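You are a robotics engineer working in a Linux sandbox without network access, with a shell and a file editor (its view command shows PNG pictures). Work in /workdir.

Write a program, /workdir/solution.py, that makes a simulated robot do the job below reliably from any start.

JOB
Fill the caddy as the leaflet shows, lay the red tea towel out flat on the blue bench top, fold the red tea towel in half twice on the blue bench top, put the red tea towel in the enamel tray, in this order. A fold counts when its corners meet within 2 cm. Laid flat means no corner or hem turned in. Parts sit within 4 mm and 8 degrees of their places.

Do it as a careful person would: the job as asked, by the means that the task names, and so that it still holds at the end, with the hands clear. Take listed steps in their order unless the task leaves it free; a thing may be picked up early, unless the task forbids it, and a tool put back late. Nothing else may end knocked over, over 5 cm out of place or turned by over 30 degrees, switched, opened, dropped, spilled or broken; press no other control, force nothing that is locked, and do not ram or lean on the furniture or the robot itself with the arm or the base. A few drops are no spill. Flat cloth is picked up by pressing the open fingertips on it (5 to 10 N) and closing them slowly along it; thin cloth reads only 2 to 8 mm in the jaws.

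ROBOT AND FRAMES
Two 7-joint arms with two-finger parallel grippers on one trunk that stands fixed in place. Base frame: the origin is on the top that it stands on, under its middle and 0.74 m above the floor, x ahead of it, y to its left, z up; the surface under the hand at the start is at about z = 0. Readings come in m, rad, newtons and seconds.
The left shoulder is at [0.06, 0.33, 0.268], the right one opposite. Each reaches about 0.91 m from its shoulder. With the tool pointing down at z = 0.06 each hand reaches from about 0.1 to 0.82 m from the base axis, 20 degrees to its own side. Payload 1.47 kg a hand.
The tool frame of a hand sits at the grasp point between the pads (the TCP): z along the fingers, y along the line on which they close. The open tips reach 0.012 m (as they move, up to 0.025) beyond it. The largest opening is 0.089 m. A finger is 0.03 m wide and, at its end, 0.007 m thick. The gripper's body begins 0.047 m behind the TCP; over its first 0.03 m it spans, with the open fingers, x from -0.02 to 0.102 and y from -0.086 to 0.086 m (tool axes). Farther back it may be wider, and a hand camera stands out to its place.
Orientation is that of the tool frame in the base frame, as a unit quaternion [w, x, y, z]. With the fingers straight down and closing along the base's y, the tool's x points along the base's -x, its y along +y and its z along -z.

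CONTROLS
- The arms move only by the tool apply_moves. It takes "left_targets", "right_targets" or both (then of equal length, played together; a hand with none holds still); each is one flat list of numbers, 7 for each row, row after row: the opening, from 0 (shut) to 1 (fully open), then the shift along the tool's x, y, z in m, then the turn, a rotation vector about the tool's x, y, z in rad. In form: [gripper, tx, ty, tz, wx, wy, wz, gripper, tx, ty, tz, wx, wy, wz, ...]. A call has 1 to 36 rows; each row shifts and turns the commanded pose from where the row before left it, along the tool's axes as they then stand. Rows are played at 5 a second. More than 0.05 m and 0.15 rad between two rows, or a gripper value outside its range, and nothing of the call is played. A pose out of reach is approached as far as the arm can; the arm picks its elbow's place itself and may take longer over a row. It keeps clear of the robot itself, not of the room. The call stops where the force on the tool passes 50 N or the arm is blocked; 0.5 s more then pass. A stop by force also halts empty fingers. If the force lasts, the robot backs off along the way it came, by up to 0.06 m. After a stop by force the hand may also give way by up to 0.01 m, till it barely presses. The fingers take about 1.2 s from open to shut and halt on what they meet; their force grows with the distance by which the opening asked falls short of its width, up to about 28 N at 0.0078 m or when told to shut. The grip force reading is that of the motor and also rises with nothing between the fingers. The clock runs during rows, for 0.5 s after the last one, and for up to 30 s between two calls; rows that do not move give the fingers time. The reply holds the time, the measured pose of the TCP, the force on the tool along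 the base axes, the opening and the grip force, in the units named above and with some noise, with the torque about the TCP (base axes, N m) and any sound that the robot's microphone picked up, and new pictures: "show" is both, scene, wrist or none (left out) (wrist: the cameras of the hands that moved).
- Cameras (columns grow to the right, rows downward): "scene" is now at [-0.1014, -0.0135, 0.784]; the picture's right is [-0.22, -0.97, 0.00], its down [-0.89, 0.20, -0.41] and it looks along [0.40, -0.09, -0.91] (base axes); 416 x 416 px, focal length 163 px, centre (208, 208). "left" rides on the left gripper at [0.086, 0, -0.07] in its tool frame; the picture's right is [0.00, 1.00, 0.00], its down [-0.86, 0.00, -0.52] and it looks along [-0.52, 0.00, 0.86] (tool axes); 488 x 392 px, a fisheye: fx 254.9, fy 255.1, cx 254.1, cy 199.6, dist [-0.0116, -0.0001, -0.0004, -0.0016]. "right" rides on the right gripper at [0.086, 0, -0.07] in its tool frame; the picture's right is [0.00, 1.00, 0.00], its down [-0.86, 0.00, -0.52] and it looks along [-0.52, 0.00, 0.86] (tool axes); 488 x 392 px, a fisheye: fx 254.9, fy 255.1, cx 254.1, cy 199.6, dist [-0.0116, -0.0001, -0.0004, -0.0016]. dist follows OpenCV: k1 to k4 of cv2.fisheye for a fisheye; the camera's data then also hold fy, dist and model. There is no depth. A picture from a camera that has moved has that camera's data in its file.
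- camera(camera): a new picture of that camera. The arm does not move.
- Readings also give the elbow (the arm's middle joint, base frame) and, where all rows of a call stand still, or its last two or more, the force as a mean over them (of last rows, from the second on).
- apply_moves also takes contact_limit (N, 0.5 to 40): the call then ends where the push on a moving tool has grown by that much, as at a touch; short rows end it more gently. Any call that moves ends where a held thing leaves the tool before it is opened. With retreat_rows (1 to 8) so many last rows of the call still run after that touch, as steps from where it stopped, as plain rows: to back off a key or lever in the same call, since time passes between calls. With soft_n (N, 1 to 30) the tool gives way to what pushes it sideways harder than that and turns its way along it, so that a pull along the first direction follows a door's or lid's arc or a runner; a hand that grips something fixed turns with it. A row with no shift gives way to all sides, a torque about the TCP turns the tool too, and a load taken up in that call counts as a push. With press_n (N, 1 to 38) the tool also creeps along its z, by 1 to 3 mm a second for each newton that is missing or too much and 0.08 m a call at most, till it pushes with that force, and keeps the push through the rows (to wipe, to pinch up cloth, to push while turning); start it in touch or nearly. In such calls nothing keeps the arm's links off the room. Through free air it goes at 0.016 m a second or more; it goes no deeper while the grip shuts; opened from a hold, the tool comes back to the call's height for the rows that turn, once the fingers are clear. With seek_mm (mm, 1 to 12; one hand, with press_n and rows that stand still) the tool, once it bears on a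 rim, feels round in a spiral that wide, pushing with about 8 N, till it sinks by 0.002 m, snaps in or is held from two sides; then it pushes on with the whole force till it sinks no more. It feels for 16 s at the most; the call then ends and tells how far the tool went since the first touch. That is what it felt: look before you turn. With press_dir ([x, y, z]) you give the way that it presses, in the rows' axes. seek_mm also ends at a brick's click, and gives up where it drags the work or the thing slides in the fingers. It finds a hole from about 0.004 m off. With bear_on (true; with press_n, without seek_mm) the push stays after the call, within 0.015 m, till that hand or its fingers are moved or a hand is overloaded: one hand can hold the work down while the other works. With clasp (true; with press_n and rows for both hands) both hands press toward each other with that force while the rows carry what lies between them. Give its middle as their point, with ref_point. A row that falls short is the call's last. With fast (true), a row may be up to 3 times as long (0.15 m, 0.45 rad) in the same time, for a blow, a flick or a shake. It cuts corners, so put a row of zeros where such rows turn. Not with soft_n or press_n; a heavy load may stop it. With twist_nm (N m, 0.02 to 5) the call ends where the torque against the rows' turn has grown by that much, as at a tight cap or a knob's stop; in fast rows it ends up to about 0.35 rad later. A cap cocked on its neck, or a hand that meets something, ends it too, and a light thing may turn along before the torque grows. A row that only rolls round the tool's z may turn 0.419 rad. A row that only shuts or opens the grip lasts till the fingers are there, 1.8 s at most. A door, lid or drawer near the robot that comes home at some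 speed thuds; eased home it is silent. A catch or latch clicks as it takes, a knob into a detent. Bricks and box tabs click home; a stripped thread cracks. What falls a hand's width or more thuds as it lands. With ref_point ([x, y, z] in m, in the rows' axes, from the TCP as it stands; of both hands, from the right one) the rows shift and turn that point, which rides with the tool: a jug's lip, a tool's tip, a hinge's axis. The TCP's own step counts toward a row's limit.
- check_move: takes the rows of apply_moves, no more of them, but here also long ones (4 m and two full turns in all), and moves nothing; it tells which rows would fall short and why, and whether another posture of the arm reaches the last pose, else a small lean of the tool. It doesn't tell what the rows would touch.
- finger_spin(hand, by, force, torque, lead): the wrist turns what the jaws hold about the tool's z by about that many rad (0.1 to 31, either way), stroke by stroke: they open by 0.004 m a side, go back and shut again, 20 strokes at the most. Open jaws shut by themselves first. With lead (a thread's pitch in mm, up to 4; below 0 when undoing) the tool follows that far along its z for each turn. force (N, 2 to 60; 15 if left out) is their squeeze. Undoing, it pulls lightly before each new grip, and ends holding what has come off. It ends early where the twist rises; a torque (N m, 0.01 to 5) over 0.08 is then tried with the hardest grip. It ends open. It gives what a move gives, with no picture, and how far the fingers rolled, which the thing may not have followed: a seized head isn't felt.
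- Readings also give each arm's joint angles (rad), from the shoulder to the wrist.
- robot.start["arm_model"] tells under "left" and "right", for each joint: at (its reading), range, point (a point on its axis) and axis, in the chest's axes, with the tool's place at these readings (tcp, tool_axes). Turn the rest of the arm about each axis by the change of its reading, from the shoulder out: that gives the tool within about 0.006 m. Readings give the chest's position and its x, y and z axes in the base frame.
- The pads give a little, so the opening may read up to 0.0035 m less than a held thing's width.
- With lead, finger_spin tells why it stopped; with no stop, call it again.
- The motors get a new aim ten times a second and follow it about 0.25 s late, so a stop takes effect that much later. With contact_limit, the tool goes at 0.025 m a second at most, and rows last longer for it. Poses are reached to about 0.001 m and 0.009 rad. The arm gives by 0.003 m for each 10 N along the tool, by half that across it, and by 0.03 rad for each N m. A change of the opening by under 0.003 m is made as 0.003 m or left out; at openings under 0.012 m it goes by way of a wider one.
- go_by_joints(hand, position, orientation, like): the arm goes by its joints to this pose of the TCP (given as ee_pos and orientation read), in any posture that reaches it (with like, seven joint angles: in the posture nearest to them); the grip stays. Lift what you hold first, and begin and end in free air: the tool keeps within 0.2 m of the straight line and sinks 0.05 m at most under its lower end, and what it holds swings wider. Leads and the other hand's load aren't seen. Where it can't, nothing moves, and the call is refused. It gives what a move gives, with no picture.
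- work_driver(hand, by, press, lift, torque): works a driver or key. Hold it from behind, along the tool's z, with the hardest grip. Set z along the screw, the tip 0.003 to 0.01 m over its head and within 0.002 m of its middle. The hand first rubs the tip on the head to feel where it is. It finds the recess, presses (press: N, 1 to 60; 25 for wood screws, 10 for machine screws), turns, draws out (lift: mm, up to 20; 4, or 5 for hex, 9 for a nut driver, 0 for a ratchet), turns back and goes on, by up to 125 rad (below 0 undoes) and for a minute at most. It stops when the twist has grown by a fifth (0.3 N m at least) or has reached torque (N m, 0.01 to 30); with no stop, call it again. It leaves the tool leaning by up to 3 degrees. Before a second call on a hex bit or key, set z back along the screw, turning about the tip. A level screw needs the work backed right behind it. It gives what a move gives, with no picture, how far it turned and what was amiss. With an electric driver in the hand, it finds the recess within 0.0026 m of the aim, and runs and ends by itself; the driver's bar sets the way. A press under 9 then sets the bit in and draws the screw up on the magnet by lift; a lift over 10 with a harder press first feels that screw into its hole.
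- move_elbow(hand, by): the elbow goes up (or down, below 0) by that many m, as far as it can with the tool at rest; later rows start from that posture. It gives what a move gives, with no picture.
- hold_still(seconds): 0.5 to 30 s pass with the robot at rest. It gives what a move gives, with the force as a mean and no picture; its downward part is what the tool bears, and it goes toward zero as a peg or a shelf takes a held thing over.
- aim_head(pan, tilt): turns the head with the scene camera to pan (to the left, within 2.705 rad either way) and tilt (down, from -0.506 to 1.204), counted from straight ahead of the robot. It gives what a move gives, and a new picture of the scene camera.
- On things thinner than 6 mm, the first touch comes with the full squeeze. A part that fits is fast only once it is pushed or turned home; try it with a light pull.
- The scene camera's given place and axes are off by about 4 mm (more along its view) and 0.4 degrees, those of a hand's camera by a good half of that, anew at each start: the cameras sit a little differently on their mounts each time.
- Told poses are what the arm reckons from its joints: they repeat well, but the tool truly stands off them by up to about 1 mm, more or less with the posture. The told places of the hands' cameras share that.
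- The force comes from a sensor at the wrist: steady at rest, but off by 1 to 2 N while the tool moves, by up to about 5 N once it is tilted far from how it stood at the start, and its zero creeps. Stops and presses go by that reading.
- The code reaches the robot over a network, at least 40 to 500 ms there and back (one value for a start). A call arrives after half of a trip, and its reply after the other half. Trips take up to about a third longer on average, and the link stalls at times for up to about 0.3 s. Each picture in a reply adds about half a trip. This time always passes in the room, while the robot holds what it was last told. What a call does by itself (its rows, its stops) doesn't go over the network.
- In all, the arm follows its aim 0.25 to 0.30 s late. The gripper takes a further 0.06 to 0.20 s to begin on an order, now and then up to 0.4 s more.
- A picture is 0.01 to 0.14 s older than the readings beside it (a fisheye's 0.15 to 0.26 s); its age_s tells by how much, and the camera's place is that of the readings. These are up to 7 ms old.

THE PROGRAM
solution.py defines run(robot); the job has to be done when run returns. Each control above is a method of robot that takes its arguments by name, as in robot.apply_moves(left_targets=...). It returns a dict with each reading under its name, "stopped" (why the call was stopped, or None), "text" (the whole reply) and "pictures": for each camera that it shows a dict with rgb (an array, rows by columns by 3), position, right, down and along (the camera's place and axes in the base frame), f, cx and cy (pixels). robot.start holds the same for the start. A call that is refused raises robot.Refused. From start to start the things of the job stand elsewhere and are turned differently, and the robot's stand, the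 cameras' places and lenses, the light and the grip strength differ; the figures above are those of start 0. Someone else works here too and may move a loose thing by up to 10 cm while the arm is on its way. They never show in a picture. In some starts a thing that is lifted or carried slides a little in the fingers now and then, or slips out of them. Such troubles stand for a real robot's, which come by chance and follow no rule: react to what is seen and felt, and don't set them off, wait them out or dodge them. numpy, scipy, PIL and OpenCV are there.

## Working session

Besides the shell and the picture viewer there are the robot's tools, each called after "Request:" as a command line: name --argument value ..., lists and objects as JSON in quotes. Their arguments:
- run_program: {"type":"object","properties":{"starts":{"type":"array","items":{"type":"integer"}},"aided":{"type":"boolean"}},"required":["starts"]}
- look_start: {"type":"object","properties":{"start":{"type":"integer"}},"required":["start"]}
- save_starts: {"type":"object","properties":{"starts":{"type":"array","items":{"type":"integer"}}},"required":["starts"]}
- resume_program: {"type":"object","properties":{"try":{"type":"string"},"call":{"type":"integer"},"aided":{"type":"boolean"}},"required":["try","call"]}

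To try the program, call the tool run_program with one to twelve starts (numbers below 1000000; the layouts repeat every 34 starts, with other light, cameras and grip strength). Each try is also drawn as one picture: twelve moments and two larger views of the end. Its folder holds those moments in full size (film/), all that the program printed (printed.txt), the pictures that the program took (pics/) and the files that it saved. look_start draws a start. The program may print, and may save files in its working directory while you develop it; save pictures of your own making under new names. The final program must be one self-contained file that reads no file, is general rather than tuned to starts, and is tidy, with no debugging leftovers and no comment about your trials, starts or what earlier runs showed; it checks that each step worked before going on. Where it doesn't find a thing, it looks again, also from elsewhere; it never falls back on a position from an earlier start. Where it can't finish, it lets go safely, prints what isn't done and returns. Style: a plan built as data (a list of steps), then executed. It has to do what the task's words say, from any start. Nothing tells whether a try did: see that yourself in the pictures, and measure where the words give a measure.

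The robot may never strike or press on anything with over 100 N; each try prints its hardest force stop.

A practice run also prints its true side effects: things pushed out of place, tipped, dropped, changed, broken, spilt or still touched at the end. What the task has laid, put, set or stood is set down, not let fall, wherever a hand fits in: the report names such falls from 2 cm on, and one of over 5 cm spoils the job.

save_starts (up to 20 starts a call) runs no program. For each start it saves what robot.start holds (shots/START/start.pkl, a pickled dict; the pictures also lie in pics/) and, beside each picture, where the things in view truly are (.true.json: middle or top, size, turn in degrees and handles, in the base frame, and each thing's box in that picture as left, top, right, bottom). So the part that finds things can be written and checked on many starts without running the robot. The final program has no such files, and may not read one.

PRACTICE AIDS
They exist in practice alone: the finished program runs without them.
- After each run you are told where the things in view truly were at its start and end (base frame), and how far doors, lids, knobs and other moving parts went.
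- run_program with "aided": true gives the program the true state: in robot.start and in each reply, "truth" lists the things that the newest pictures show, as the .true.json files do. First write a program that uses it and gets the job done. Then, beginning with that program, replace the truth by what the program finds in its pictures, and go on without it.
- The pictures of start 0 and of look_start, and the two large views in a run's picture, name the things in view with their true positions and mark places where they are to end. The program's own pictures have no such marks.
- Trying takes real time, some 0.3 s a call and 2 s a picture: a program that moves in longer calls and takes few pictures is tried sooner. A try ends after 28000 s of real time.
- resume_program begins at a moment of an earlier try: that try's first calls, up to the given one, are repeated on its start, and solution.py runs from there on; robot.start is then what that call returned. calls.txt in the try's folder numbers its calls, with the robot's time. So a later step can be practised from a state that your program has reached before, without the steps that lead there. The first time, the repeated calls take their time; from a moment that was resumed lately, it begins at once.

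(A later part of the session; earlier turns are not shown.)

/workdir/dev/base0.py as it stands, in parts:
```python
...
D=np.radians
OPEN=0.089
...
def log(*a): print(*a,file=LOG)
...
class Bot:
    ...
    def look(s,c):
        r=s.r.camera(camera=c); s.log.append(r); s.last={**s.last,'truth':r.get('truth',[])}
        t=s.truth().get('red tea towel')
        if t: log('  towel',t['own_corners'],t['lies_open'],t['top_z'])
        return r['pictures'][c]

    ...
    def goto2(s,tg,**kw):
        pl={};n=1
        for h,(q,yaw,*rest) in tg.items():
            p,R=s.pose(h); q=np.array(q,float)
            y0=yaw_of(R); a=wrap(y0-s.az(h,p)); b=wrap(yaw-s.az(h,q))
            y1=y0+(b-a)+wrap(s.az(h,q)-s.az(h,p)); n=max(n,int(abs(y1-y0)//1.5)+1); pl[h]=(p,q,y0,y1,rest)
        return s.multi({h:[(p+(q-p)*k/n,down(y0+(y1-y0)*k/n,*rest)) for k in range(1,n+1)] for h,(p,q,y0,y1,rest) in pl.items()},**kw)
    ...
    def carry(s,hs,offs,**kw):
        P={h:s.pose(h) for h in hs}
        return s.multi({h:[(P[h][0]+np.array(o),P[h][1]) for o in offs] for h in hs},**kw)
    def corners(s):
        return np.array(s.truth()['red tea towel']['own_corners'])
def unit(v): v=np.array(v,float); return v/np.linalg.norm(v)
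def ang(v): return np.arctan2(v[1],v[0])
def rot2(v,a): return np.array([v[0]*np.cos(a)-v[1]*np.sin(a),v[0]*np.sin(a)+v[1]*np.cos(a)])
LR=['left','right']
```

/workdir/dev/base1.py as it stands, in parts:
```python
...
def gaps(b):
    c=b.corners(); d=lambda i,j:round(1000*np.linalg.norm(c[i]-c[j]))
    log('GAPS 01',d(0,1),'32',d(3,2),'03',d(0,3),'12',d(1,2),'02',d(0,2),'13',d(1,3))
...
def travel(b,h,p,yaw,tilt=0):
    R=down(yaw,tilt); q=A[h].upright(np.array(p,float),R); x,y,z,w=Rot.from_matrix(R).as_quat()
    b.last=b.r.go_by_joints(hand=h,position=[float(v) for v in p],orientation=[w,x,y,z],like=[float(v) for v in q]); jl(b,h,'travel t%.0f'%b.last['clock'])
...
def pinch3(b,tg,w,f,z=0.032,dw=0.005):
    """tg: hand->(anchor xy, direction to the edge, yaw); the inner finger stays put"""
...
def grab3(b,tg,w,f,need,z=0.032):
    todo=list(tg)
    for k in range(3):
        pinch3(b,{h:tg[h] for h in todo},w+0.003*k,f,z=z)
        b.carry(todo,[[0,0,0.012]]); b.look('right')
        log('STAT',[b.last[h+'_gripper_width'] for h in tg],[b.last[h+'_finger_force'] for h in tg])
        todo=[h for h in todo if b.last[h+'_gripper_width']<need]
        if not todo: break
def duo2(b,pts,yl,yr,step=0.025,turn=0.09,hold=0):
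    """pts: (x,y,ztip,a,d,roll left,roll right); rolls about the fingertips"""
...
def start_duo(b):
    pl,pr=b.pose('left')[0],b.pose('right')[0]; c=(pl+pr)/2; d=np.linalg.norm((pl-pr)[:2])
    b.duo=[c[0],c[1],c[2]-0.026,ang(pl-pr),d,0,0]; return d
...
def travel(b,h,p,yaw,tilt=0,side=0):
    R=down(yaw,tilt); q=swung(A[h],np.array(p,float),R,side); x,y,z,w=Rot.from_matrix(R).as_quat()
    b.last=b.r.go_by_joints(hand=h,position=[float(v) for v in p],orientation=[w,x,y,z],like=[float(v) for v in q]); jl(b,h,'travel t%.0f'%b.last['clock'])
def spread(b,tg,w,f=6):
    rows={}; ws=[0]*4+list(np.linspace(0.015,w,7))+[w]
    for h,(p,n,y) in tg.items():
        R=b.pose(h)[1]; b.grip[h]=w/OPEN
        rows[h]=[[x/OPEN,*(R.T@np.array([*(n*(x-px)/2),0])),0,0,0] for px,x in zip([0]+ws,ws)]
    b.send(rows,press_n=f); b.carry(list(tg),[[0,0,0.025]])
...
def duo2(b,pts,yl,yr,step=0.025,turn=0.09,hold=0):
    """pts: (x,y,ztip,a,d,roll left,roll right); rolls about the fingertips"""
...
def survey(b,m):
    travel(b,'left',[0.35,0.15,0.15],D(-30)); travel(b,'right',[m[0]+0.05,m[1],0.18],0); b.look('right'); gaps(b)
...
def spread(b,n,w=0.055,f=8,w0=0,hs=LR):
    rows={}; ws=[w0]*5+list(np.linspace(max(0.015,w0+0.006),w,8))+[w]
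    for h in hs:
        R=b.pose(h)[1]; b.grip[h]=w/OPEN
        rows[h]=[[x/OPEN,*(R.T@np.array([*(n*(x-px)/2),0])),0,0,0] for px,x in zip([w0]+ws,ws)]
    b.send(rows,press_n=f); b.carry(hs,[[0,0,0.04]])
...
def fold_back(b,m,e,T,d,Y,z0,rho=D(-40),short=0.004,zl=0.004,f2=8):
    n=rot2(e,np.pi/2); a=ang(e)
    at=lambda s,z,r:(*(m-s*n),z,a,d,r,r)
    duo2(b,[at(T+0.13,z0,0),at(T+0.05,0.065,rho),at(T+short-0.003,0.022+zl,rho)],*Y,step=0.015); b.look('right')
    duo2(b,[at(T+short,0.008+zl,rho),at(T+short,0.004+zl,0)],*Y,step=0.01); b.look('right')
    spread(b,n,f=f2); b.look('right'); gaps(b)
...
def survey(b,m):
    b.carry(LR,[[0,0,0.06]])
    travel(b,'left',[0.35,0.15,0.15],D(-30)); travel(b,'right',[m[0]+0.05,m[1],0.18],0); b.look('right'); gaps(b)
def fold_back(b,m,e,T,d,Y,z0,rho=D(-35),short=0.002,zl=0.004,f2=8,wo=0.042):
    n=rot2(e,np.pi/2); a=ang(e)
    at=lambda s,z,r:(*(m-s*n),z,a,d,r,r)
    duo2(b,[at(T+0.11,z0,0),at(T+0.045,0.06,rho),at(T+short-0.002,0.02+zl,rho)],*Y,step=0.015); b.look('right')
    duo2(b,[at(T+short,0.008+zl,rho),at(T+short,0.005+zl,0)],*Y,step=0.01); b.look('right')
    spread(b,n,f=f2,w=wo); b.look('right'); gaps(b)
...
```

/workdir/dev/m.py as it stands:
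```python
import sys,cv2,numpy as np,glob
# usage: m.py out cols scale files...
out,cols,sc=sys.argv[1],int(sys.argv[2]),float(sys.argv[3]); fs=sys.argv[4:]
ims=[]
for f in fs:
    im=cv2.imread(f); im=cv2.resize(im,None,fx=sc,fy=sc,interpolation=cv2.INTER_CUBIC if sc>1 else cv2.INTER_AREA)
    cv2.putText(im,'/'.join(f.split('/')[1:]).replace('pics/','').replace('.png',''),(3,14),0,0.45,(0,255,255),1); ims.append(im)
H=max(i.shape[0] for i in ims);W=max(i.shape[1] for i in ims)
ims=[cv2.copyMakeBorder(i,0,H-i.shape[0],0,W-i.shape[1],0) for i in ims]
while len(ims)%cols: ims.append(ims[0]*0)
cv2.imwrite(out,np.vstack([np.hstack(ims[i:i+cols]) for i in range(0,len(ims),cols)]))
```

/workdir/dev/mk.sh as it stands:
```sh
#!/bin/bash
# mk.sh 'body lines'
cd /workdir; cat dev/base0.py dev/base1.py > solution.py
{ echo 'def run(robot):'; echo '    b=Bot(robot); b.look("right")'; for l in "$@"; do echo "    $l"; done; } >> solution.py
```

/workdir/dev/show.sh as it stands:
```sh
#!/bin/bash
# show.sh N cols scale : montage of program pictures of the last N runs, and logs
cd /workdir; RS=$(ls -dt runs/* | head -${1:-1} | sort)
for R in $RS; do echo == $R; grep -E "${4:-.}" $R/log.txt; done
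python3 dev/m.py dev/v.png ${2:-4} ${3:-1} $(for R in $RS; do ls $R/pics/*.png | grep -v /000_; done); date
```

View /workdir/dev/v.png

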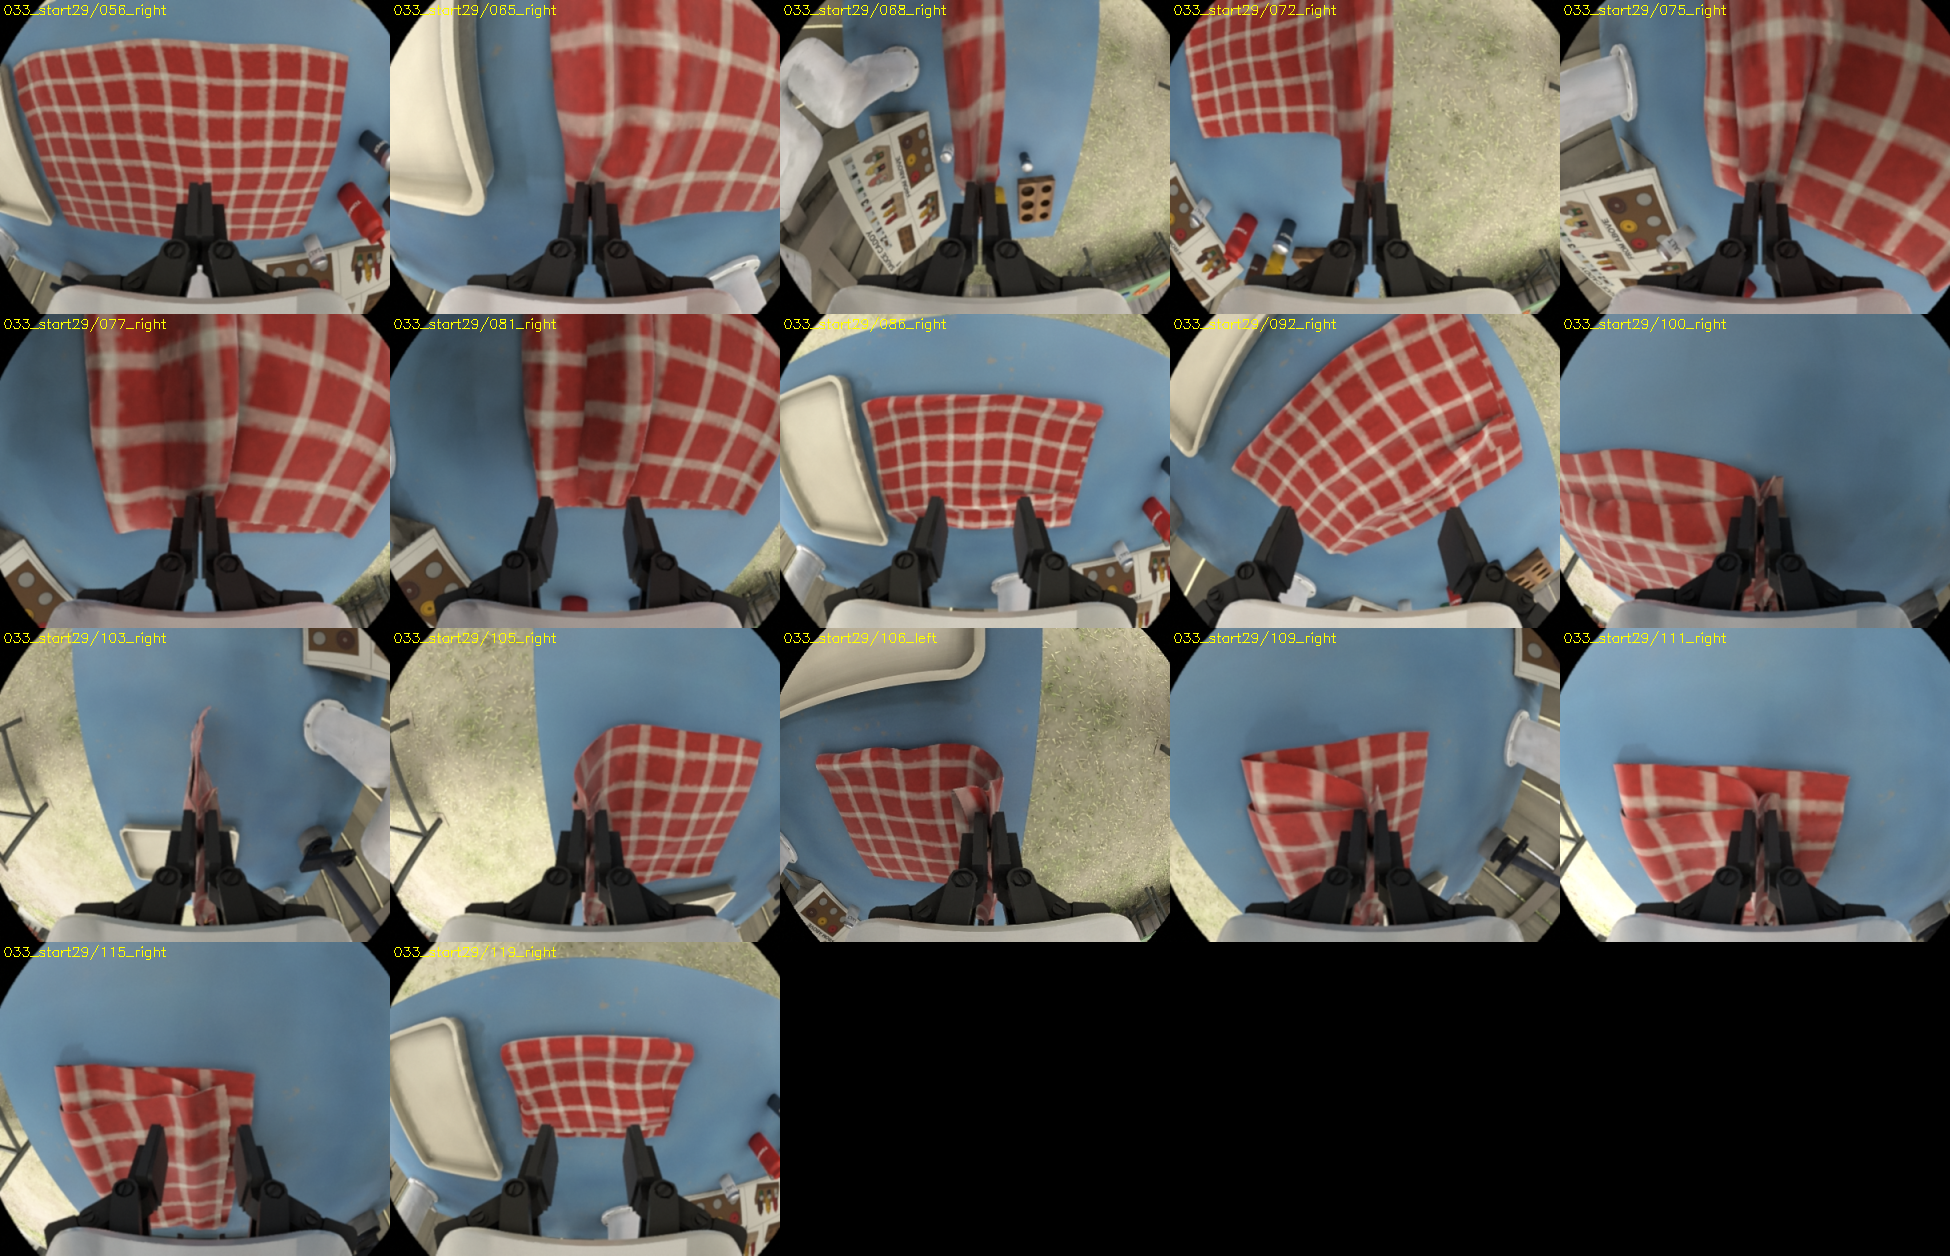

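```bash
cd /workdir && cat >> dev/base1.py <<'EOF'
def respread(b,m,e,d,Y,s0=0.035,w0=0.055,w1=0.088,f=8,z=0.004):
    n=rot2(e,np.pi/2); a=ang(e)
    for h in LR: b.grip[h]=w0/OPEN
    tg={h:(m+sg*e*d/2-n*(s0+w0/2),a+y) for h,sg,y in zip(LR,(1,-1),Y)}
    b.goto2({h:([*p,0.065],y) for h,(p,y) in tg.items()}); b.goto2({h:([*p,0.028+z],y) for h,(p,y) in tg.items()},step=0.02)
    spread(b,n,w=w1,f=f,w0=w0); b.look('right'); gaps(b)
def op1(b,w=0.038,f=10,T=0.063,ins=0.022,xl=0.285,pull=0.005,**kw):
    c=b.corners()[:,:2]; e=unit(c[0]-c[1]); n=rot2(e,np.pi/2); a=ang(e)
    tg={'left':(c[0]-ins*e-T*n,n,a+np.pi),'right':(c[1]+ins*e-T*n,n,a)}
    for h in LR: travel(b,h,[*tg[h][0],0.12],tg[h][2])
    grab3(b,tg,w,f,0.001); d=start_duo(b)+pull; T=0.062
    L=0.45-T; y=-0.245; q=D(90); Y=(np.pi,0)
    duo2(b,[(0.39,-0.17,0.11,D(25),d,0,0),(0.39,-0.2,0.23,D(60),d,0,0),(0.36,-0.23,0.37,q,d,D(10),0),(xl,y,L+0.03,q,d,D(15),0)],*Y,hold=5)
    duo2(b,[(xl,y,L+0.008,q,d,D(15),0),(xl+0.035,y,L-0.012,q,d,D(15),0),(xl+0.10,y,L-0.06,q,d,D(10),0),(xl+0.29,y,L-0.245,q,d,0,0)],*Y,step=0.015); b.look('right')
    c=b.corners()[:,:2]; m=(c[3]+c[2])/2; e=unit(c[3]-c[2])
    fold_back(b,m,e,T,d-pull/2,Y,L-0.26,wo=0.05,**kw)
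    respread(b,m,e,d-pull,Y)
    survey(b,[0.4,y])
EOF
dev/mk.sh "op1(b,T=0.063)"
```

```text
(no output)
```

Request:
resume_program --try "runs/016_start29" --call 41 --aided true

```text
start 29: the program ran to its end; ended at 121 s after 27 calls; force stops 0; side effects: none; picture: runs/034_start29/film.png
truly, at the start (base frame, m): sauce caddy middle [0.47, -0.767, 0.017], turned 97.0 degrees; tomato sauce bottle middle [0.312, -0.599, 0.065], turned 175.0 degrees; mustard bottle middle [0.34, -0.731, 0.065], turned 67.0 degrees; relish bottle middle [0.268, -0.766, 0.065], turned -162.0 degrees; salt pot middle [0.19, -0.567, 0.035], turned 131.0 degrees; pepper pot middle [0.412, -0.597, 0.035], turned -53.0 degrees; herb pot middle [0.237, -0.688, 0.035], turned -180.0 degrees; red tea towel middle [0.381, -0.293, 0.003], its own corners [[0.452, -0.25, 0.002], [0.188, -0.098, 0.004], [0.37, -0.319, 0.002], [0.569, -0.489, 0.004]], 72% lying open; blue bench top top [0.24, -0.3, 0.0], turned 90.0 degrees; towel tray top [0.395, 0.045, 0.004], turned 90.0 degrees; enamel tray middle [0.395, 0.045, 0.015], turned 90.0 degrees; leaflet middle [0.049, -0.667, 0.133], turned 92.0 degrees
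truly, at the end (base frame, m): sauce caddy middle [0.47, -0.767, 0.017], turned 97.0 degrees; tomato sauce bottle middle [0.312, -0.599, 0.065], turned 175.0 degrees; mustard bottle middle [0.34, -0.731, 0.065], turned 67.0 degrees; relish bottle middle [0.268, -0.766, 0.065], turned -162.0 degrees; salt pot middle [0.19, -0.567, 0.035], turned 131.0 degrees; pepper pot middle [0.412, -0.597, 0.035], turned -53.0 degrees; herb pot middle [0.237, -0.688, 0.035], turned -180.0 degrees; red tea towel middle [0.381, -0.246, 0.003], its own corners [[0.285, -0.087, 0.002], [0.272, -0.364, 0.018], [0.277, -0.388, 0.001], [0.287, -0.084, 0.001]], 49% lying open; blue bench top top [0.24, -0.3, 0.0], turned 90.0 degrees; towel tray top [0.395, 0.045, 0.004], turned 90.0 degrees; enamel tray middle [0.395, 0.045, 0.015], turned 90.0 degrees
```

```bash
cd /workdir && dev/mk.sh "op1(b,T=0.064,ins=0.015)"
```

```text
(no output)
```

Request:
resume_program --try "runs/016_start29" --call 41 --aided true

```text
start 29: the program ran to its end; ended at 122 s after 27 calls; force stops 0; side effects: none; picture: runs/035_start29/film.png
truly, at the start (base frame, m): sauce caddy middle [0.47, -0.767, 0.017], turned 97.0 degrees; tomato sauce bottle middle [0.312, -0.599, 0.065], turned 175.0 degrees; mustard bottle middle [0.34, -0.731, 0.065], turned 67.0 degrees; relish bottle middle [0.268, -0.766, 0.065], turned -162.0 degrees; salt pot middle [0.19, -0.567, 0.035], turned 131.0 degrees; pepper pot middle [0.412, -0.597, 0.035], turned -53.0 degrees; herb pot middle [0.237, -0.688, 0.035], turned -180.0 degrees; red tea towel middle [0.381, -0.293, 0.003], its own corners [[0.452, -0.25, 0.002], [0.188, -0.098, 0.004], [0.37, -0.319, 0.002], [0.569, -0.489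, 0.004]], 72% lying open; blue bench top top [0.24, -0.3, 0.0], turned 90.0 degrees; towel tray top [0.395, 0.045, 0.004], turned 90.0 degrees; enamel tray middle [0.395, 0.045, 0.015], turned 90.0 degrees; leaflet middle [0.049, -0.667, 0.133], turned 92.0 degrees
truly, at the end (base frame, m): sauce caddy middle [0.47, -0.767, 0.017], turned 97.0 degrees; tomato sauce bottle middle [0.312, -0.599, 0.065], turned 175.0 degrees; mustard bottle middle [0.34, -0.731, 0.065], turned 67.0 degrees; relish bottle middle [0.268, -0.766, 0.065], turned -162.0 degrees; salt pot middle [0.19, -0.567, 0.035], turned 131.0 degrees; pepper pot middle [0.412, -0.597, 0.035], turned -53.0 degrees; herb pot middle [0.237, -0.688, 0.035], turned -180.0 degrees; red tea towel middle [0.393, -0.248, 0.002], its own corners [[0.287, -0.094, 0.002], [0.287, -0.405, 0.003], [0.286, -0.405, 0.001], [0.282, -0.097, 0.001]], 50% lying open; blue bench top top [0.24, -0.3, 0.0], turned 90.0 degrees; towel tray top [0.395, 0.045, 0.004], turned 90.0 degrees; enamel tray middle [0.395, 0.045, 0.015], turned 90.0 degrees
```

```bash
cd /workdir && dev/show.sh 2 4 0.8 'STAT|GAPS|>>|towel'
```

```text
== runs/034_start29
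  towel [[0.529, -0.076, 0.001], [0.219, -0.081, 0.001], [0.212, -0.533, 0.001], [0.523, -0.529, 0.001]] 0.97 0.006
  towel [[0.532, -0.107, 0.001], [0.218, -0.112, 0.001], [0.211, -0.531, 0.001], [0.522, -0.527, 0.001]] 0.93 0.021
STAT [0.0022, 0.0019] [27.8, 28.3]
  towel [[0.569, -0.09, 0.114], [0.565, -0.404, 0.109], [0.307, -0.392, 0.001], [0.289, -0.087, 0.001]] 0.65 0.158
  towel [[0.328, -0.081, 0.008], [0.357, -0.393, 0.003], [0.307, -0.392, 0.001], [0.289, -0.086, 0.001]] 0.49 0.038
  towel [[0.324, -0.084, 0.002], [0.347, -0.38, 0.002], [0.307, -0.392, 0.001], [0.289, -0.086, 0.001]] 0.49 0.027
  towel [[0.289, -0.088, 0.003], [0.294, -0.373, 0.013], [0.293, -0.389, 0.001], [0.288, -0.085, 0.001]] 0.49 0.019
GAPS 01 285 32 304 03 4 12 20 02 301 13 288
  >> stopped in row 1 (right hand): the held thing left the tool; the commanded pose is now the measured one
  towel [[0.285, -0.087, 0.002], [0.272, -0.364, 0.018], [0.277, -0.388, 0.001], [0.287, -0.084, 0.001]] 0.49 0.018
GAPS 01 278 32 304 03 4 12 30 02 301 13 281
  towel [[0.285, -0.087, 0.002], [0.272, -0.364, 0.018], [0.277, -0.388, 0.001], [0.287, -0.084, 0.001]] 0.49 0.018
GAPS 01 278 32 304 03 4 12 30 02 301 13 281
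== runs/035_start29
  towel [[0.529, -0.076, 0.001], [0.219, -0.081, 0.001], [0.212, -0.533, 0.001], [0.523, -0.529, 0.001]] 0.97 0.006
  towel [[0.533, -0.108, 0.001], [0.218, -0.114, 0.001], [0.21, -0.53, 0.001], [0.522, -0.528, 0.001]] 0.92 0.021
STAT [0.0022, 0.0022] [27.8, 28.3]
  towel [[0.574, -0.088, 0.112], [0.571, -0.403, 0.111], [0.295, -0.405, 0.001], [0.296, -0.092, 0.001]] 0.65 0.157
  towel [[0.333, -0.091, 0.008], [0.33, -0.404, 0.006], [0.294, -0.405, 0.001], [0.296, -0.092, 0.001]] 0.5 0.038
  towel [[0.334, -0.093, 0.002], [0.328, -0.407, 0.003], [0.294, -0.405, 0.001], [0.296, -0.092, 0.001]] 0.5 0.027
  towel [[0.3, -0.094, 0.002], [0.293, -0.406, 0.002], [0.287, -0.405, 0.001], [0.281, -0.097, 0.001]] 0.5 0.021
GAPS 01 312 32 308 03 19 12 6 02 311 13 309
  towel [[0.287, -0.094, 0.002], [0.287, -0.405, 0.003], [0.286, -0.405, 0.001], [0.282, -0.097, 0.001]] 0.5 0.02
GAPS 01 311 32 308 03 6 12 2 02 311 13 308
  towel [[0.287, -0.094, 0.002], [0.287, -0.405, 0.003], [0.286, -0.405, 0.001], [0.282, -0.097, 0.001]] 0.5 0.02
GAPS 01 311 32 308 03 6 12 2 02 311 13 308
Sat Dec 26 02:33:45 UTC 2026
```

View /workdir/dev/v.png

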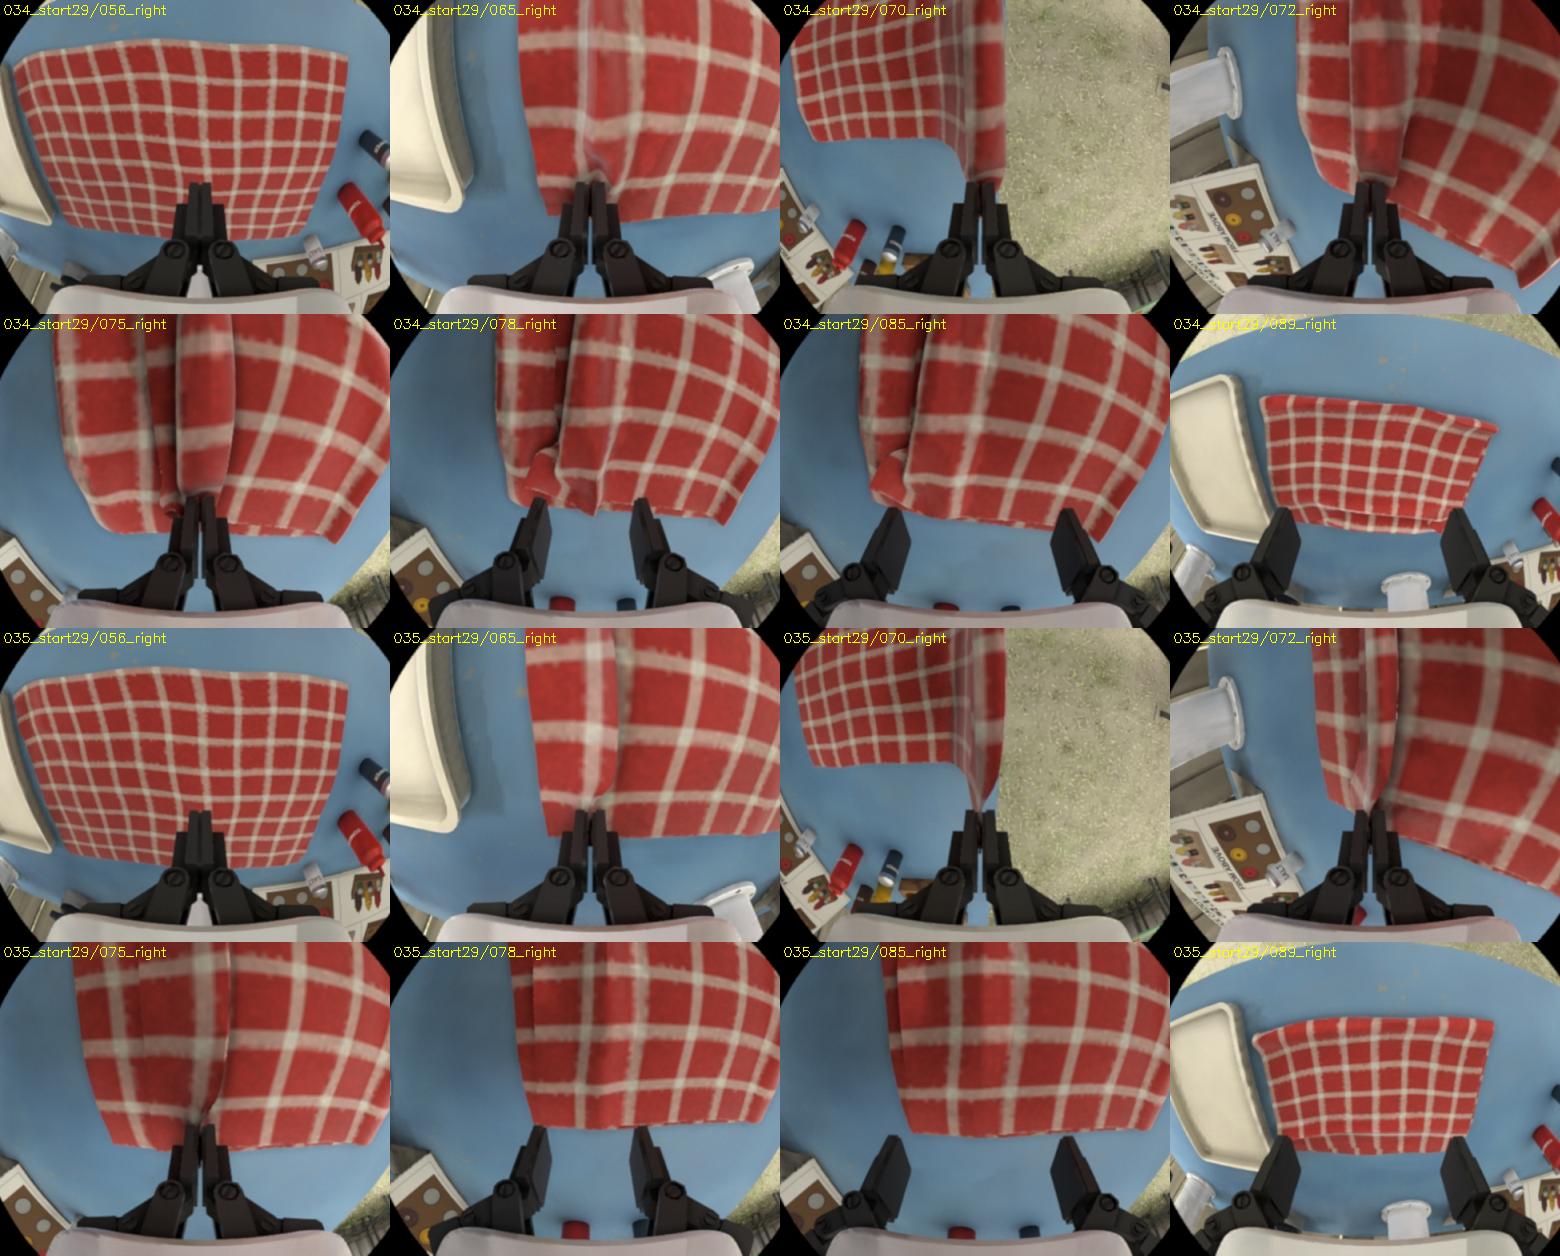

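```bash
cd /workdir && tail -1 runs/035_start29/calls.txt && cat >> dev/base1.py <<'EOF'
def stat2(b,trials):
    first=True
    for T,w,f,ins in trials:
        c=b.corners()[:,:2]; k1=(c[0]+c[3])/2; k2=(c[1]+c[2])/2; e=unit(k1-k2); n=rot2(e,np.pi/2); a=ang(e)
        tg={'left':(k1-ins*e-T*n,n,a+np.pi),'right':(k2+ins*e-T*n,n,a)}
        if first:
            for h in LR: travel(b,h,[*tg[h][0],0.12],tg[h][2])
            first=False
        pinch3(b,tg,w,f,z=0.034); b.carry(LR,[[0,0,0.012]]); W={h:(1000*b.last[h+'_gripper_width'],b.last[h+'_finger_force']) for h in LR}
        c2=b.corners()[:,:2] if b.look('right') else 0
        spread(b,n,w=w+0.008); b.last['truth']=b.r.camera(camera='scene')['truth']; c3=b.corners()[:,:2]
        log('STAT T%.0f w%.0f f%.0f i%.0f'%(T*1000,w*1000,f,ins*1000),' | '.join('w %.1f F %2.0f in %3.0f %3.0f side %3.0f %3.0f; back %3.0f %3.0f gap %3.0f %3.0f'%(*W[h],*(-1000*(c2-c)[[i,j]]@n),*(1000*(c2-c)[[i,j]]@e*sg),*(-1000*(c3-c)[[i,j]]@n),1000*(c3[i]-c3[j])@n,1000*(c3[i]-c3[j])@e) for h,i,j,sg in(('left',0,3,-1),('right',1,2,1))))
EOF
dev/mk.sh "stat2(b,[(T,w,f,0.015) for f in (10,16) for w,T in ((0.038,0.047),(0.044,0.049),(0.038,0.063),(0.044,0.064),(0.054,0.064))])"
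```

```text
68 121.9 s camera
```

```bash
cd /workdir; cat dev/base0.py; wc dev/base1.py; tail -20 solution.py; cat dev/mk.sh; cat dev/show.sh
```

```text
import numpy as np, cv2, pickle, time
from scipy.spatial.transform import Rotation as Rot
D=np.radians
OPEN=0.089
LOG=open('log.txt','w',buffering=1)
def log(*a): print(*a,file=LOG)
np.set_printoptions(precision=3,suppress=True)
def quat_R(q): return Rot.from_quat([q[1],q[2],q[3],q[0]]).as_matrix()
def down(yaw, tilt=0.0, roll=0.0):
    """tool z down, tool x along yaw; tilt>0 swings the fingers toward the tool's -x"""
    c,s=np.cos(yaw),np.sin(yaw)
    R=np.array([[c,s,0],[s,-c,0],[0,0,-1.]])
    return R@Rot.from_rotvec([0,-tilt,0]).as_matrix()@Rot.from_rotvec([roll,0,0]).as_matrix()
def yaw_of(R): return np.arctan2(R[0,1],-R[1,1])
SH={'left':np.array([0.06,0.33]),'right':np.array([0.06,-0.33])}
def wrap(a): return (a+np.pi)%(2*np.pi)-np.pi
class Bot:
    def __init__(s,robot):
        s.r=robot; s.last=robot.start; s.grip={h:min(1.0,s.last[h+'_gripper_width']/0.0888) for h in('left','right')}; s.log=[]
        for h in s.grip:
            if s.last[h+'_finger_force']>5: s.grip[h]=0.0
    def pose(s,h): return np.array(s.last[h+'_ee_pos']),quat_R(s.last[h+'_orientation'])
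    def truth(s): return {t['name']:t for t in s.last.get('truth',[])}
    def send(s,rows,**kw):
        n=len(next(iter(rows.values())))
        for i in range(0,n,36):
            s.last=s.r.apply_moves(**{h+'_targets':[float(v) for r in rr[i:i+36] for v in r] for h,rr in rows.items()},**kw)
            for l in s.last['text'].split('\n'):
                if not l.startswith(('left_','right_','clock','chest','head','left joints','right joints','hardest','stops so')): log('  >>',l)
            if s.last['stopped']: break
        for h in rows: log(' ',h,'at',s.last[h+'_ee_pos'],'F',s.last[h+'_ft_force'],'w',s.last[h+'_gripper_width'],s.last[h+'_finger_force'],'t',s.last['clock'],'elb',np.round(s.last[h+'_elbow'],2))
        return s.last
    def multi(s,paths,step=0.04,turn=0.14,**kw):
        cur={h:s.pose(h) for h in paths}; rows={h:[] for h in paths}
        for k in range(len(next(iter(paths.values())))):
            n=1
            for h in paths:
                p,R=cur[h]; q,Q=paths[h][k]
                n=int(max(n,np.ceil(np.linalg.norm(np.array(q)-p)/step),np.ceil(Rot.from_matrix(R.T@Q).magnitude()/turn)))
            for h in paths:
                p,R=cur[h]; q,Q=paths[h][k]; q=np.array(q,float)
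                w=Rot.from_matrix(R.T@Q).as_rotvec()/n; d=(q-p)/n; dR=Rot.from_rotvec(w).as_matrix()
                for i in range(n):
                    rows[h].append([s.grip[h],*(R.T@d),*w]); R=R@dR
                cur[h]=(q,Q)
        return s.send(rows,**kw)
    def go(s,h,*wps,**kw): return s.multi({h:wps},**kw)
    def goto(s,h,q,yaw,tilt=0,roll=0,**kw):
        p,R=s.pose(h); q=np.array(q,float)
        az=lambda p:np.arctan2(*(p[:2]-SH[h])[::-1])
        y0=yaw_of(R); a=wrap(y0-az(p)); b=wrap(yaw-az(q))
        y1=y0+(b-a)+wrap(az(q)-az(p))
        n=int(abs(y1-y0)//1.5)+1
        return s.go(h,*[(p+(q-p)*k/n,down(y0+(y1-y0)*k/n,tilt,roll)) for k in range(1,n+1)],**kw)
    def rel(s,h,d,**kw):
        p,R=s.pose(h); return s.go(h,(p+d,R),**kw)
    def jaws(s,hs,g,n=1,extra=0,**kw):
        hs=[hs] if isinstance(hs,str) else hs
        rows={h:[[s.grip[h]+(g-s.grip[h])*min(1,(i+1)/n),0,0,0,0,0,0] for i in range(n+extra)] for h in hs}
        for h in hs: s.grip[h]=g
        return s.send(rows,**kw)
    def look(s,c):
        r=s.r.camera(camera=c); s.log.append(r); s.last={**s.last,'truth':r.get('truth',[])}
        t=s.truth().get('red tea towel')
        if t: log('  towel',t['own_corners'],t['lies_open'],t['top_z'])
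        return r['pictures'][c]

    def az(s,h,p): return np.arctan2(*(np.array(p)[:2]-SH[h])[::-1])
    def goto2(s,tg,**kw):
        pl={};n=1
        for h,(q,yaw,*rest) in tg.items():
            p,R=s.pose(h); q=np.array(q,float)
            y0=yaw_of(R); a=wrap(y0-s.az(h,p)); b=wrap(yaw-s.az(h,q))
            y1=y0+(b-a)+wrap(s.az(h,q)-s.az(h,p)); n=max(n,int(abs(y1-y0)//1.5)+1); pl[h]=(p,q,y0,y1,rest)
        return s.multi({h:[(p+(q-p)*k/n,down(y0+(y1-y0)*k/n,*rest)) for k in range(1,n+1)] for h,(p,q,y0,y1,rest) in pl.items()},**kw)
    def pinch(s,tg,w=0.03,f=6,z=0.034):
        for h in tg: s.grip[h]=w/OPEN
        s.goto2({h:([*p[:2],0.08],y) for h,(p,y) in tg.items()})
        s.goto2({h:([*p[:2],z],y) for h,(p,y) in tg.items()},step=0.02)
        ws=[w]*6+list(np.arange(w-0.005,0.0125,-0.005))+[0,0]
        for h in tg: s.grip[h]=0
        return s.send({h:[[x/OPEN,0,0,0,0,0,0] for x in ws] for h in tg},press_n=f)
    def carry(s,hs,offs,**kw):
        P={h:s.pose(h) for h in hs}
        return s.multi({h:[(P[h][0]+np.array(o),P[h][1]) for o in offs] for h in hs},**kw)
    def corners(s):
        return np.array(s.truth()['red tea towel']['own_corners'])
def unit(v): v=np.array(v,float); return v/np.linalg.norm(v)
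def ang(v): return np.arctan2(v[1],v[0])
def rot2(v,a): return np.array([v[0]*np.cos(a)-v[1]*np.sin(a),v[0]*np.sin(a)+v[1]*np.cos(a)])
LR=['left','right']
  599  1940 36453 dev/base1.py
    duo2(b,[(xl,y,L+0.008,q,d,D(15),0),(xl+0.035,y,L-0.012,q,d,D(15),0),(xl+0.10,y,L-0.06,q,d,D(10),0),(xl+0.29,y,L-0.245,q,d,0,0)],*Y,step=0.015); b.look('right')
    c=b.corners()[:,:2]; m=(c[3]+c[2])/2; e=unit(c[3]-c[2])
    fold_back(b,m,e,T,d-pull/2,Y,L-0.26,wo=0.05,**kw)
    respread(b,m,e,d-pull,Y)
    survey(b,[0.4,y])
def stat2(b,trials):
    first=True
    for T,w,f,ins in trials:
        c=b.corners()[:,:2]; k1=(c[0]+c[3])/2; k2=(c[1]+c[2])/2; e=unit(k1-k2); n=rot2(e,np.pi/2); a=ang(e)
        tg={'left':(k1-ins*e-T*n,n,a+np.pi),'right':(k2+ins*e-T*n,n,a)}
        if first:
            for h in LR: travel(b,h,[*tg[h][0],0.12],tg[h][2])
            first=False
        pinch3(b,tg,w,f,z=0.034); b.carry(LR,[[0,0,0.012]]); W={h:(1000*b.last[h+'_gripper_width'],b.last[h+'_finger_force']) for h in LR}
        c2=b.corners()[:,:2] if b.look('right') else 0
        spread(b,n,w=w+0.008); b.last['truth']=b.r.camera(camera='scene')['truth']; c3=b.corners()[:,:2]
        log('STAT T%.0f w%.0f f%.0f i%.0f'%(T*1000,w*1000,f,ins*1000),' | '.join('w %.1f F %2.0f in %3.0f %3.0f side %3.0f %3.0f; back %3.0f %3.0f gap %3.0f %3.0f'%(*W[h],*(-1000*(c2-c)[[i,j]]@n),*(1000*(c2-c)[[i,j]]@e*sg),*(-1000*(c3-c)[[i,j]]@n),1000*(c3[i]-c3[j])@n,1000*(c3[i]-c3[j])@e) for h,i,j,sg in(('left',0,3,-1),('right',1,2,1))))
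def run(robot):
    b=Bot(robot); b.look("right")
    stat2(b,[(T,w,f,0.015) for f in (10,16) for w,T in ((0.038,0.047),(0.044,0.049),(0.038,0.063),(0.044,0.064),(0.054,0.064))])
#!/bin/bash
# mk.sh 'body lines'
cd /workdir; cat dev/base0.py dev/base1.py > solution.py
{ echo 'def run(robot):'; echo '    b=Bot(robot); b.look("right")'; for l in "$@"; do echo "    $l"; done; } >> solution.py
#!/bin/bash
# show.sh N cols scale : montage of program pictures of the last N runs, and logs
cd /workdir; RS=$(ls -dt runs/* | head -${1:-1} | sort)
for R in $RS; do echo == $R; grep -E "${4:-.}" $R/log.txt; done
python3 dev/m.py dev/v.png ${2:-4} ${3:-1} $(for R in $RS; do ls $R/pics/*.png | grep -v /000_; done); date
```

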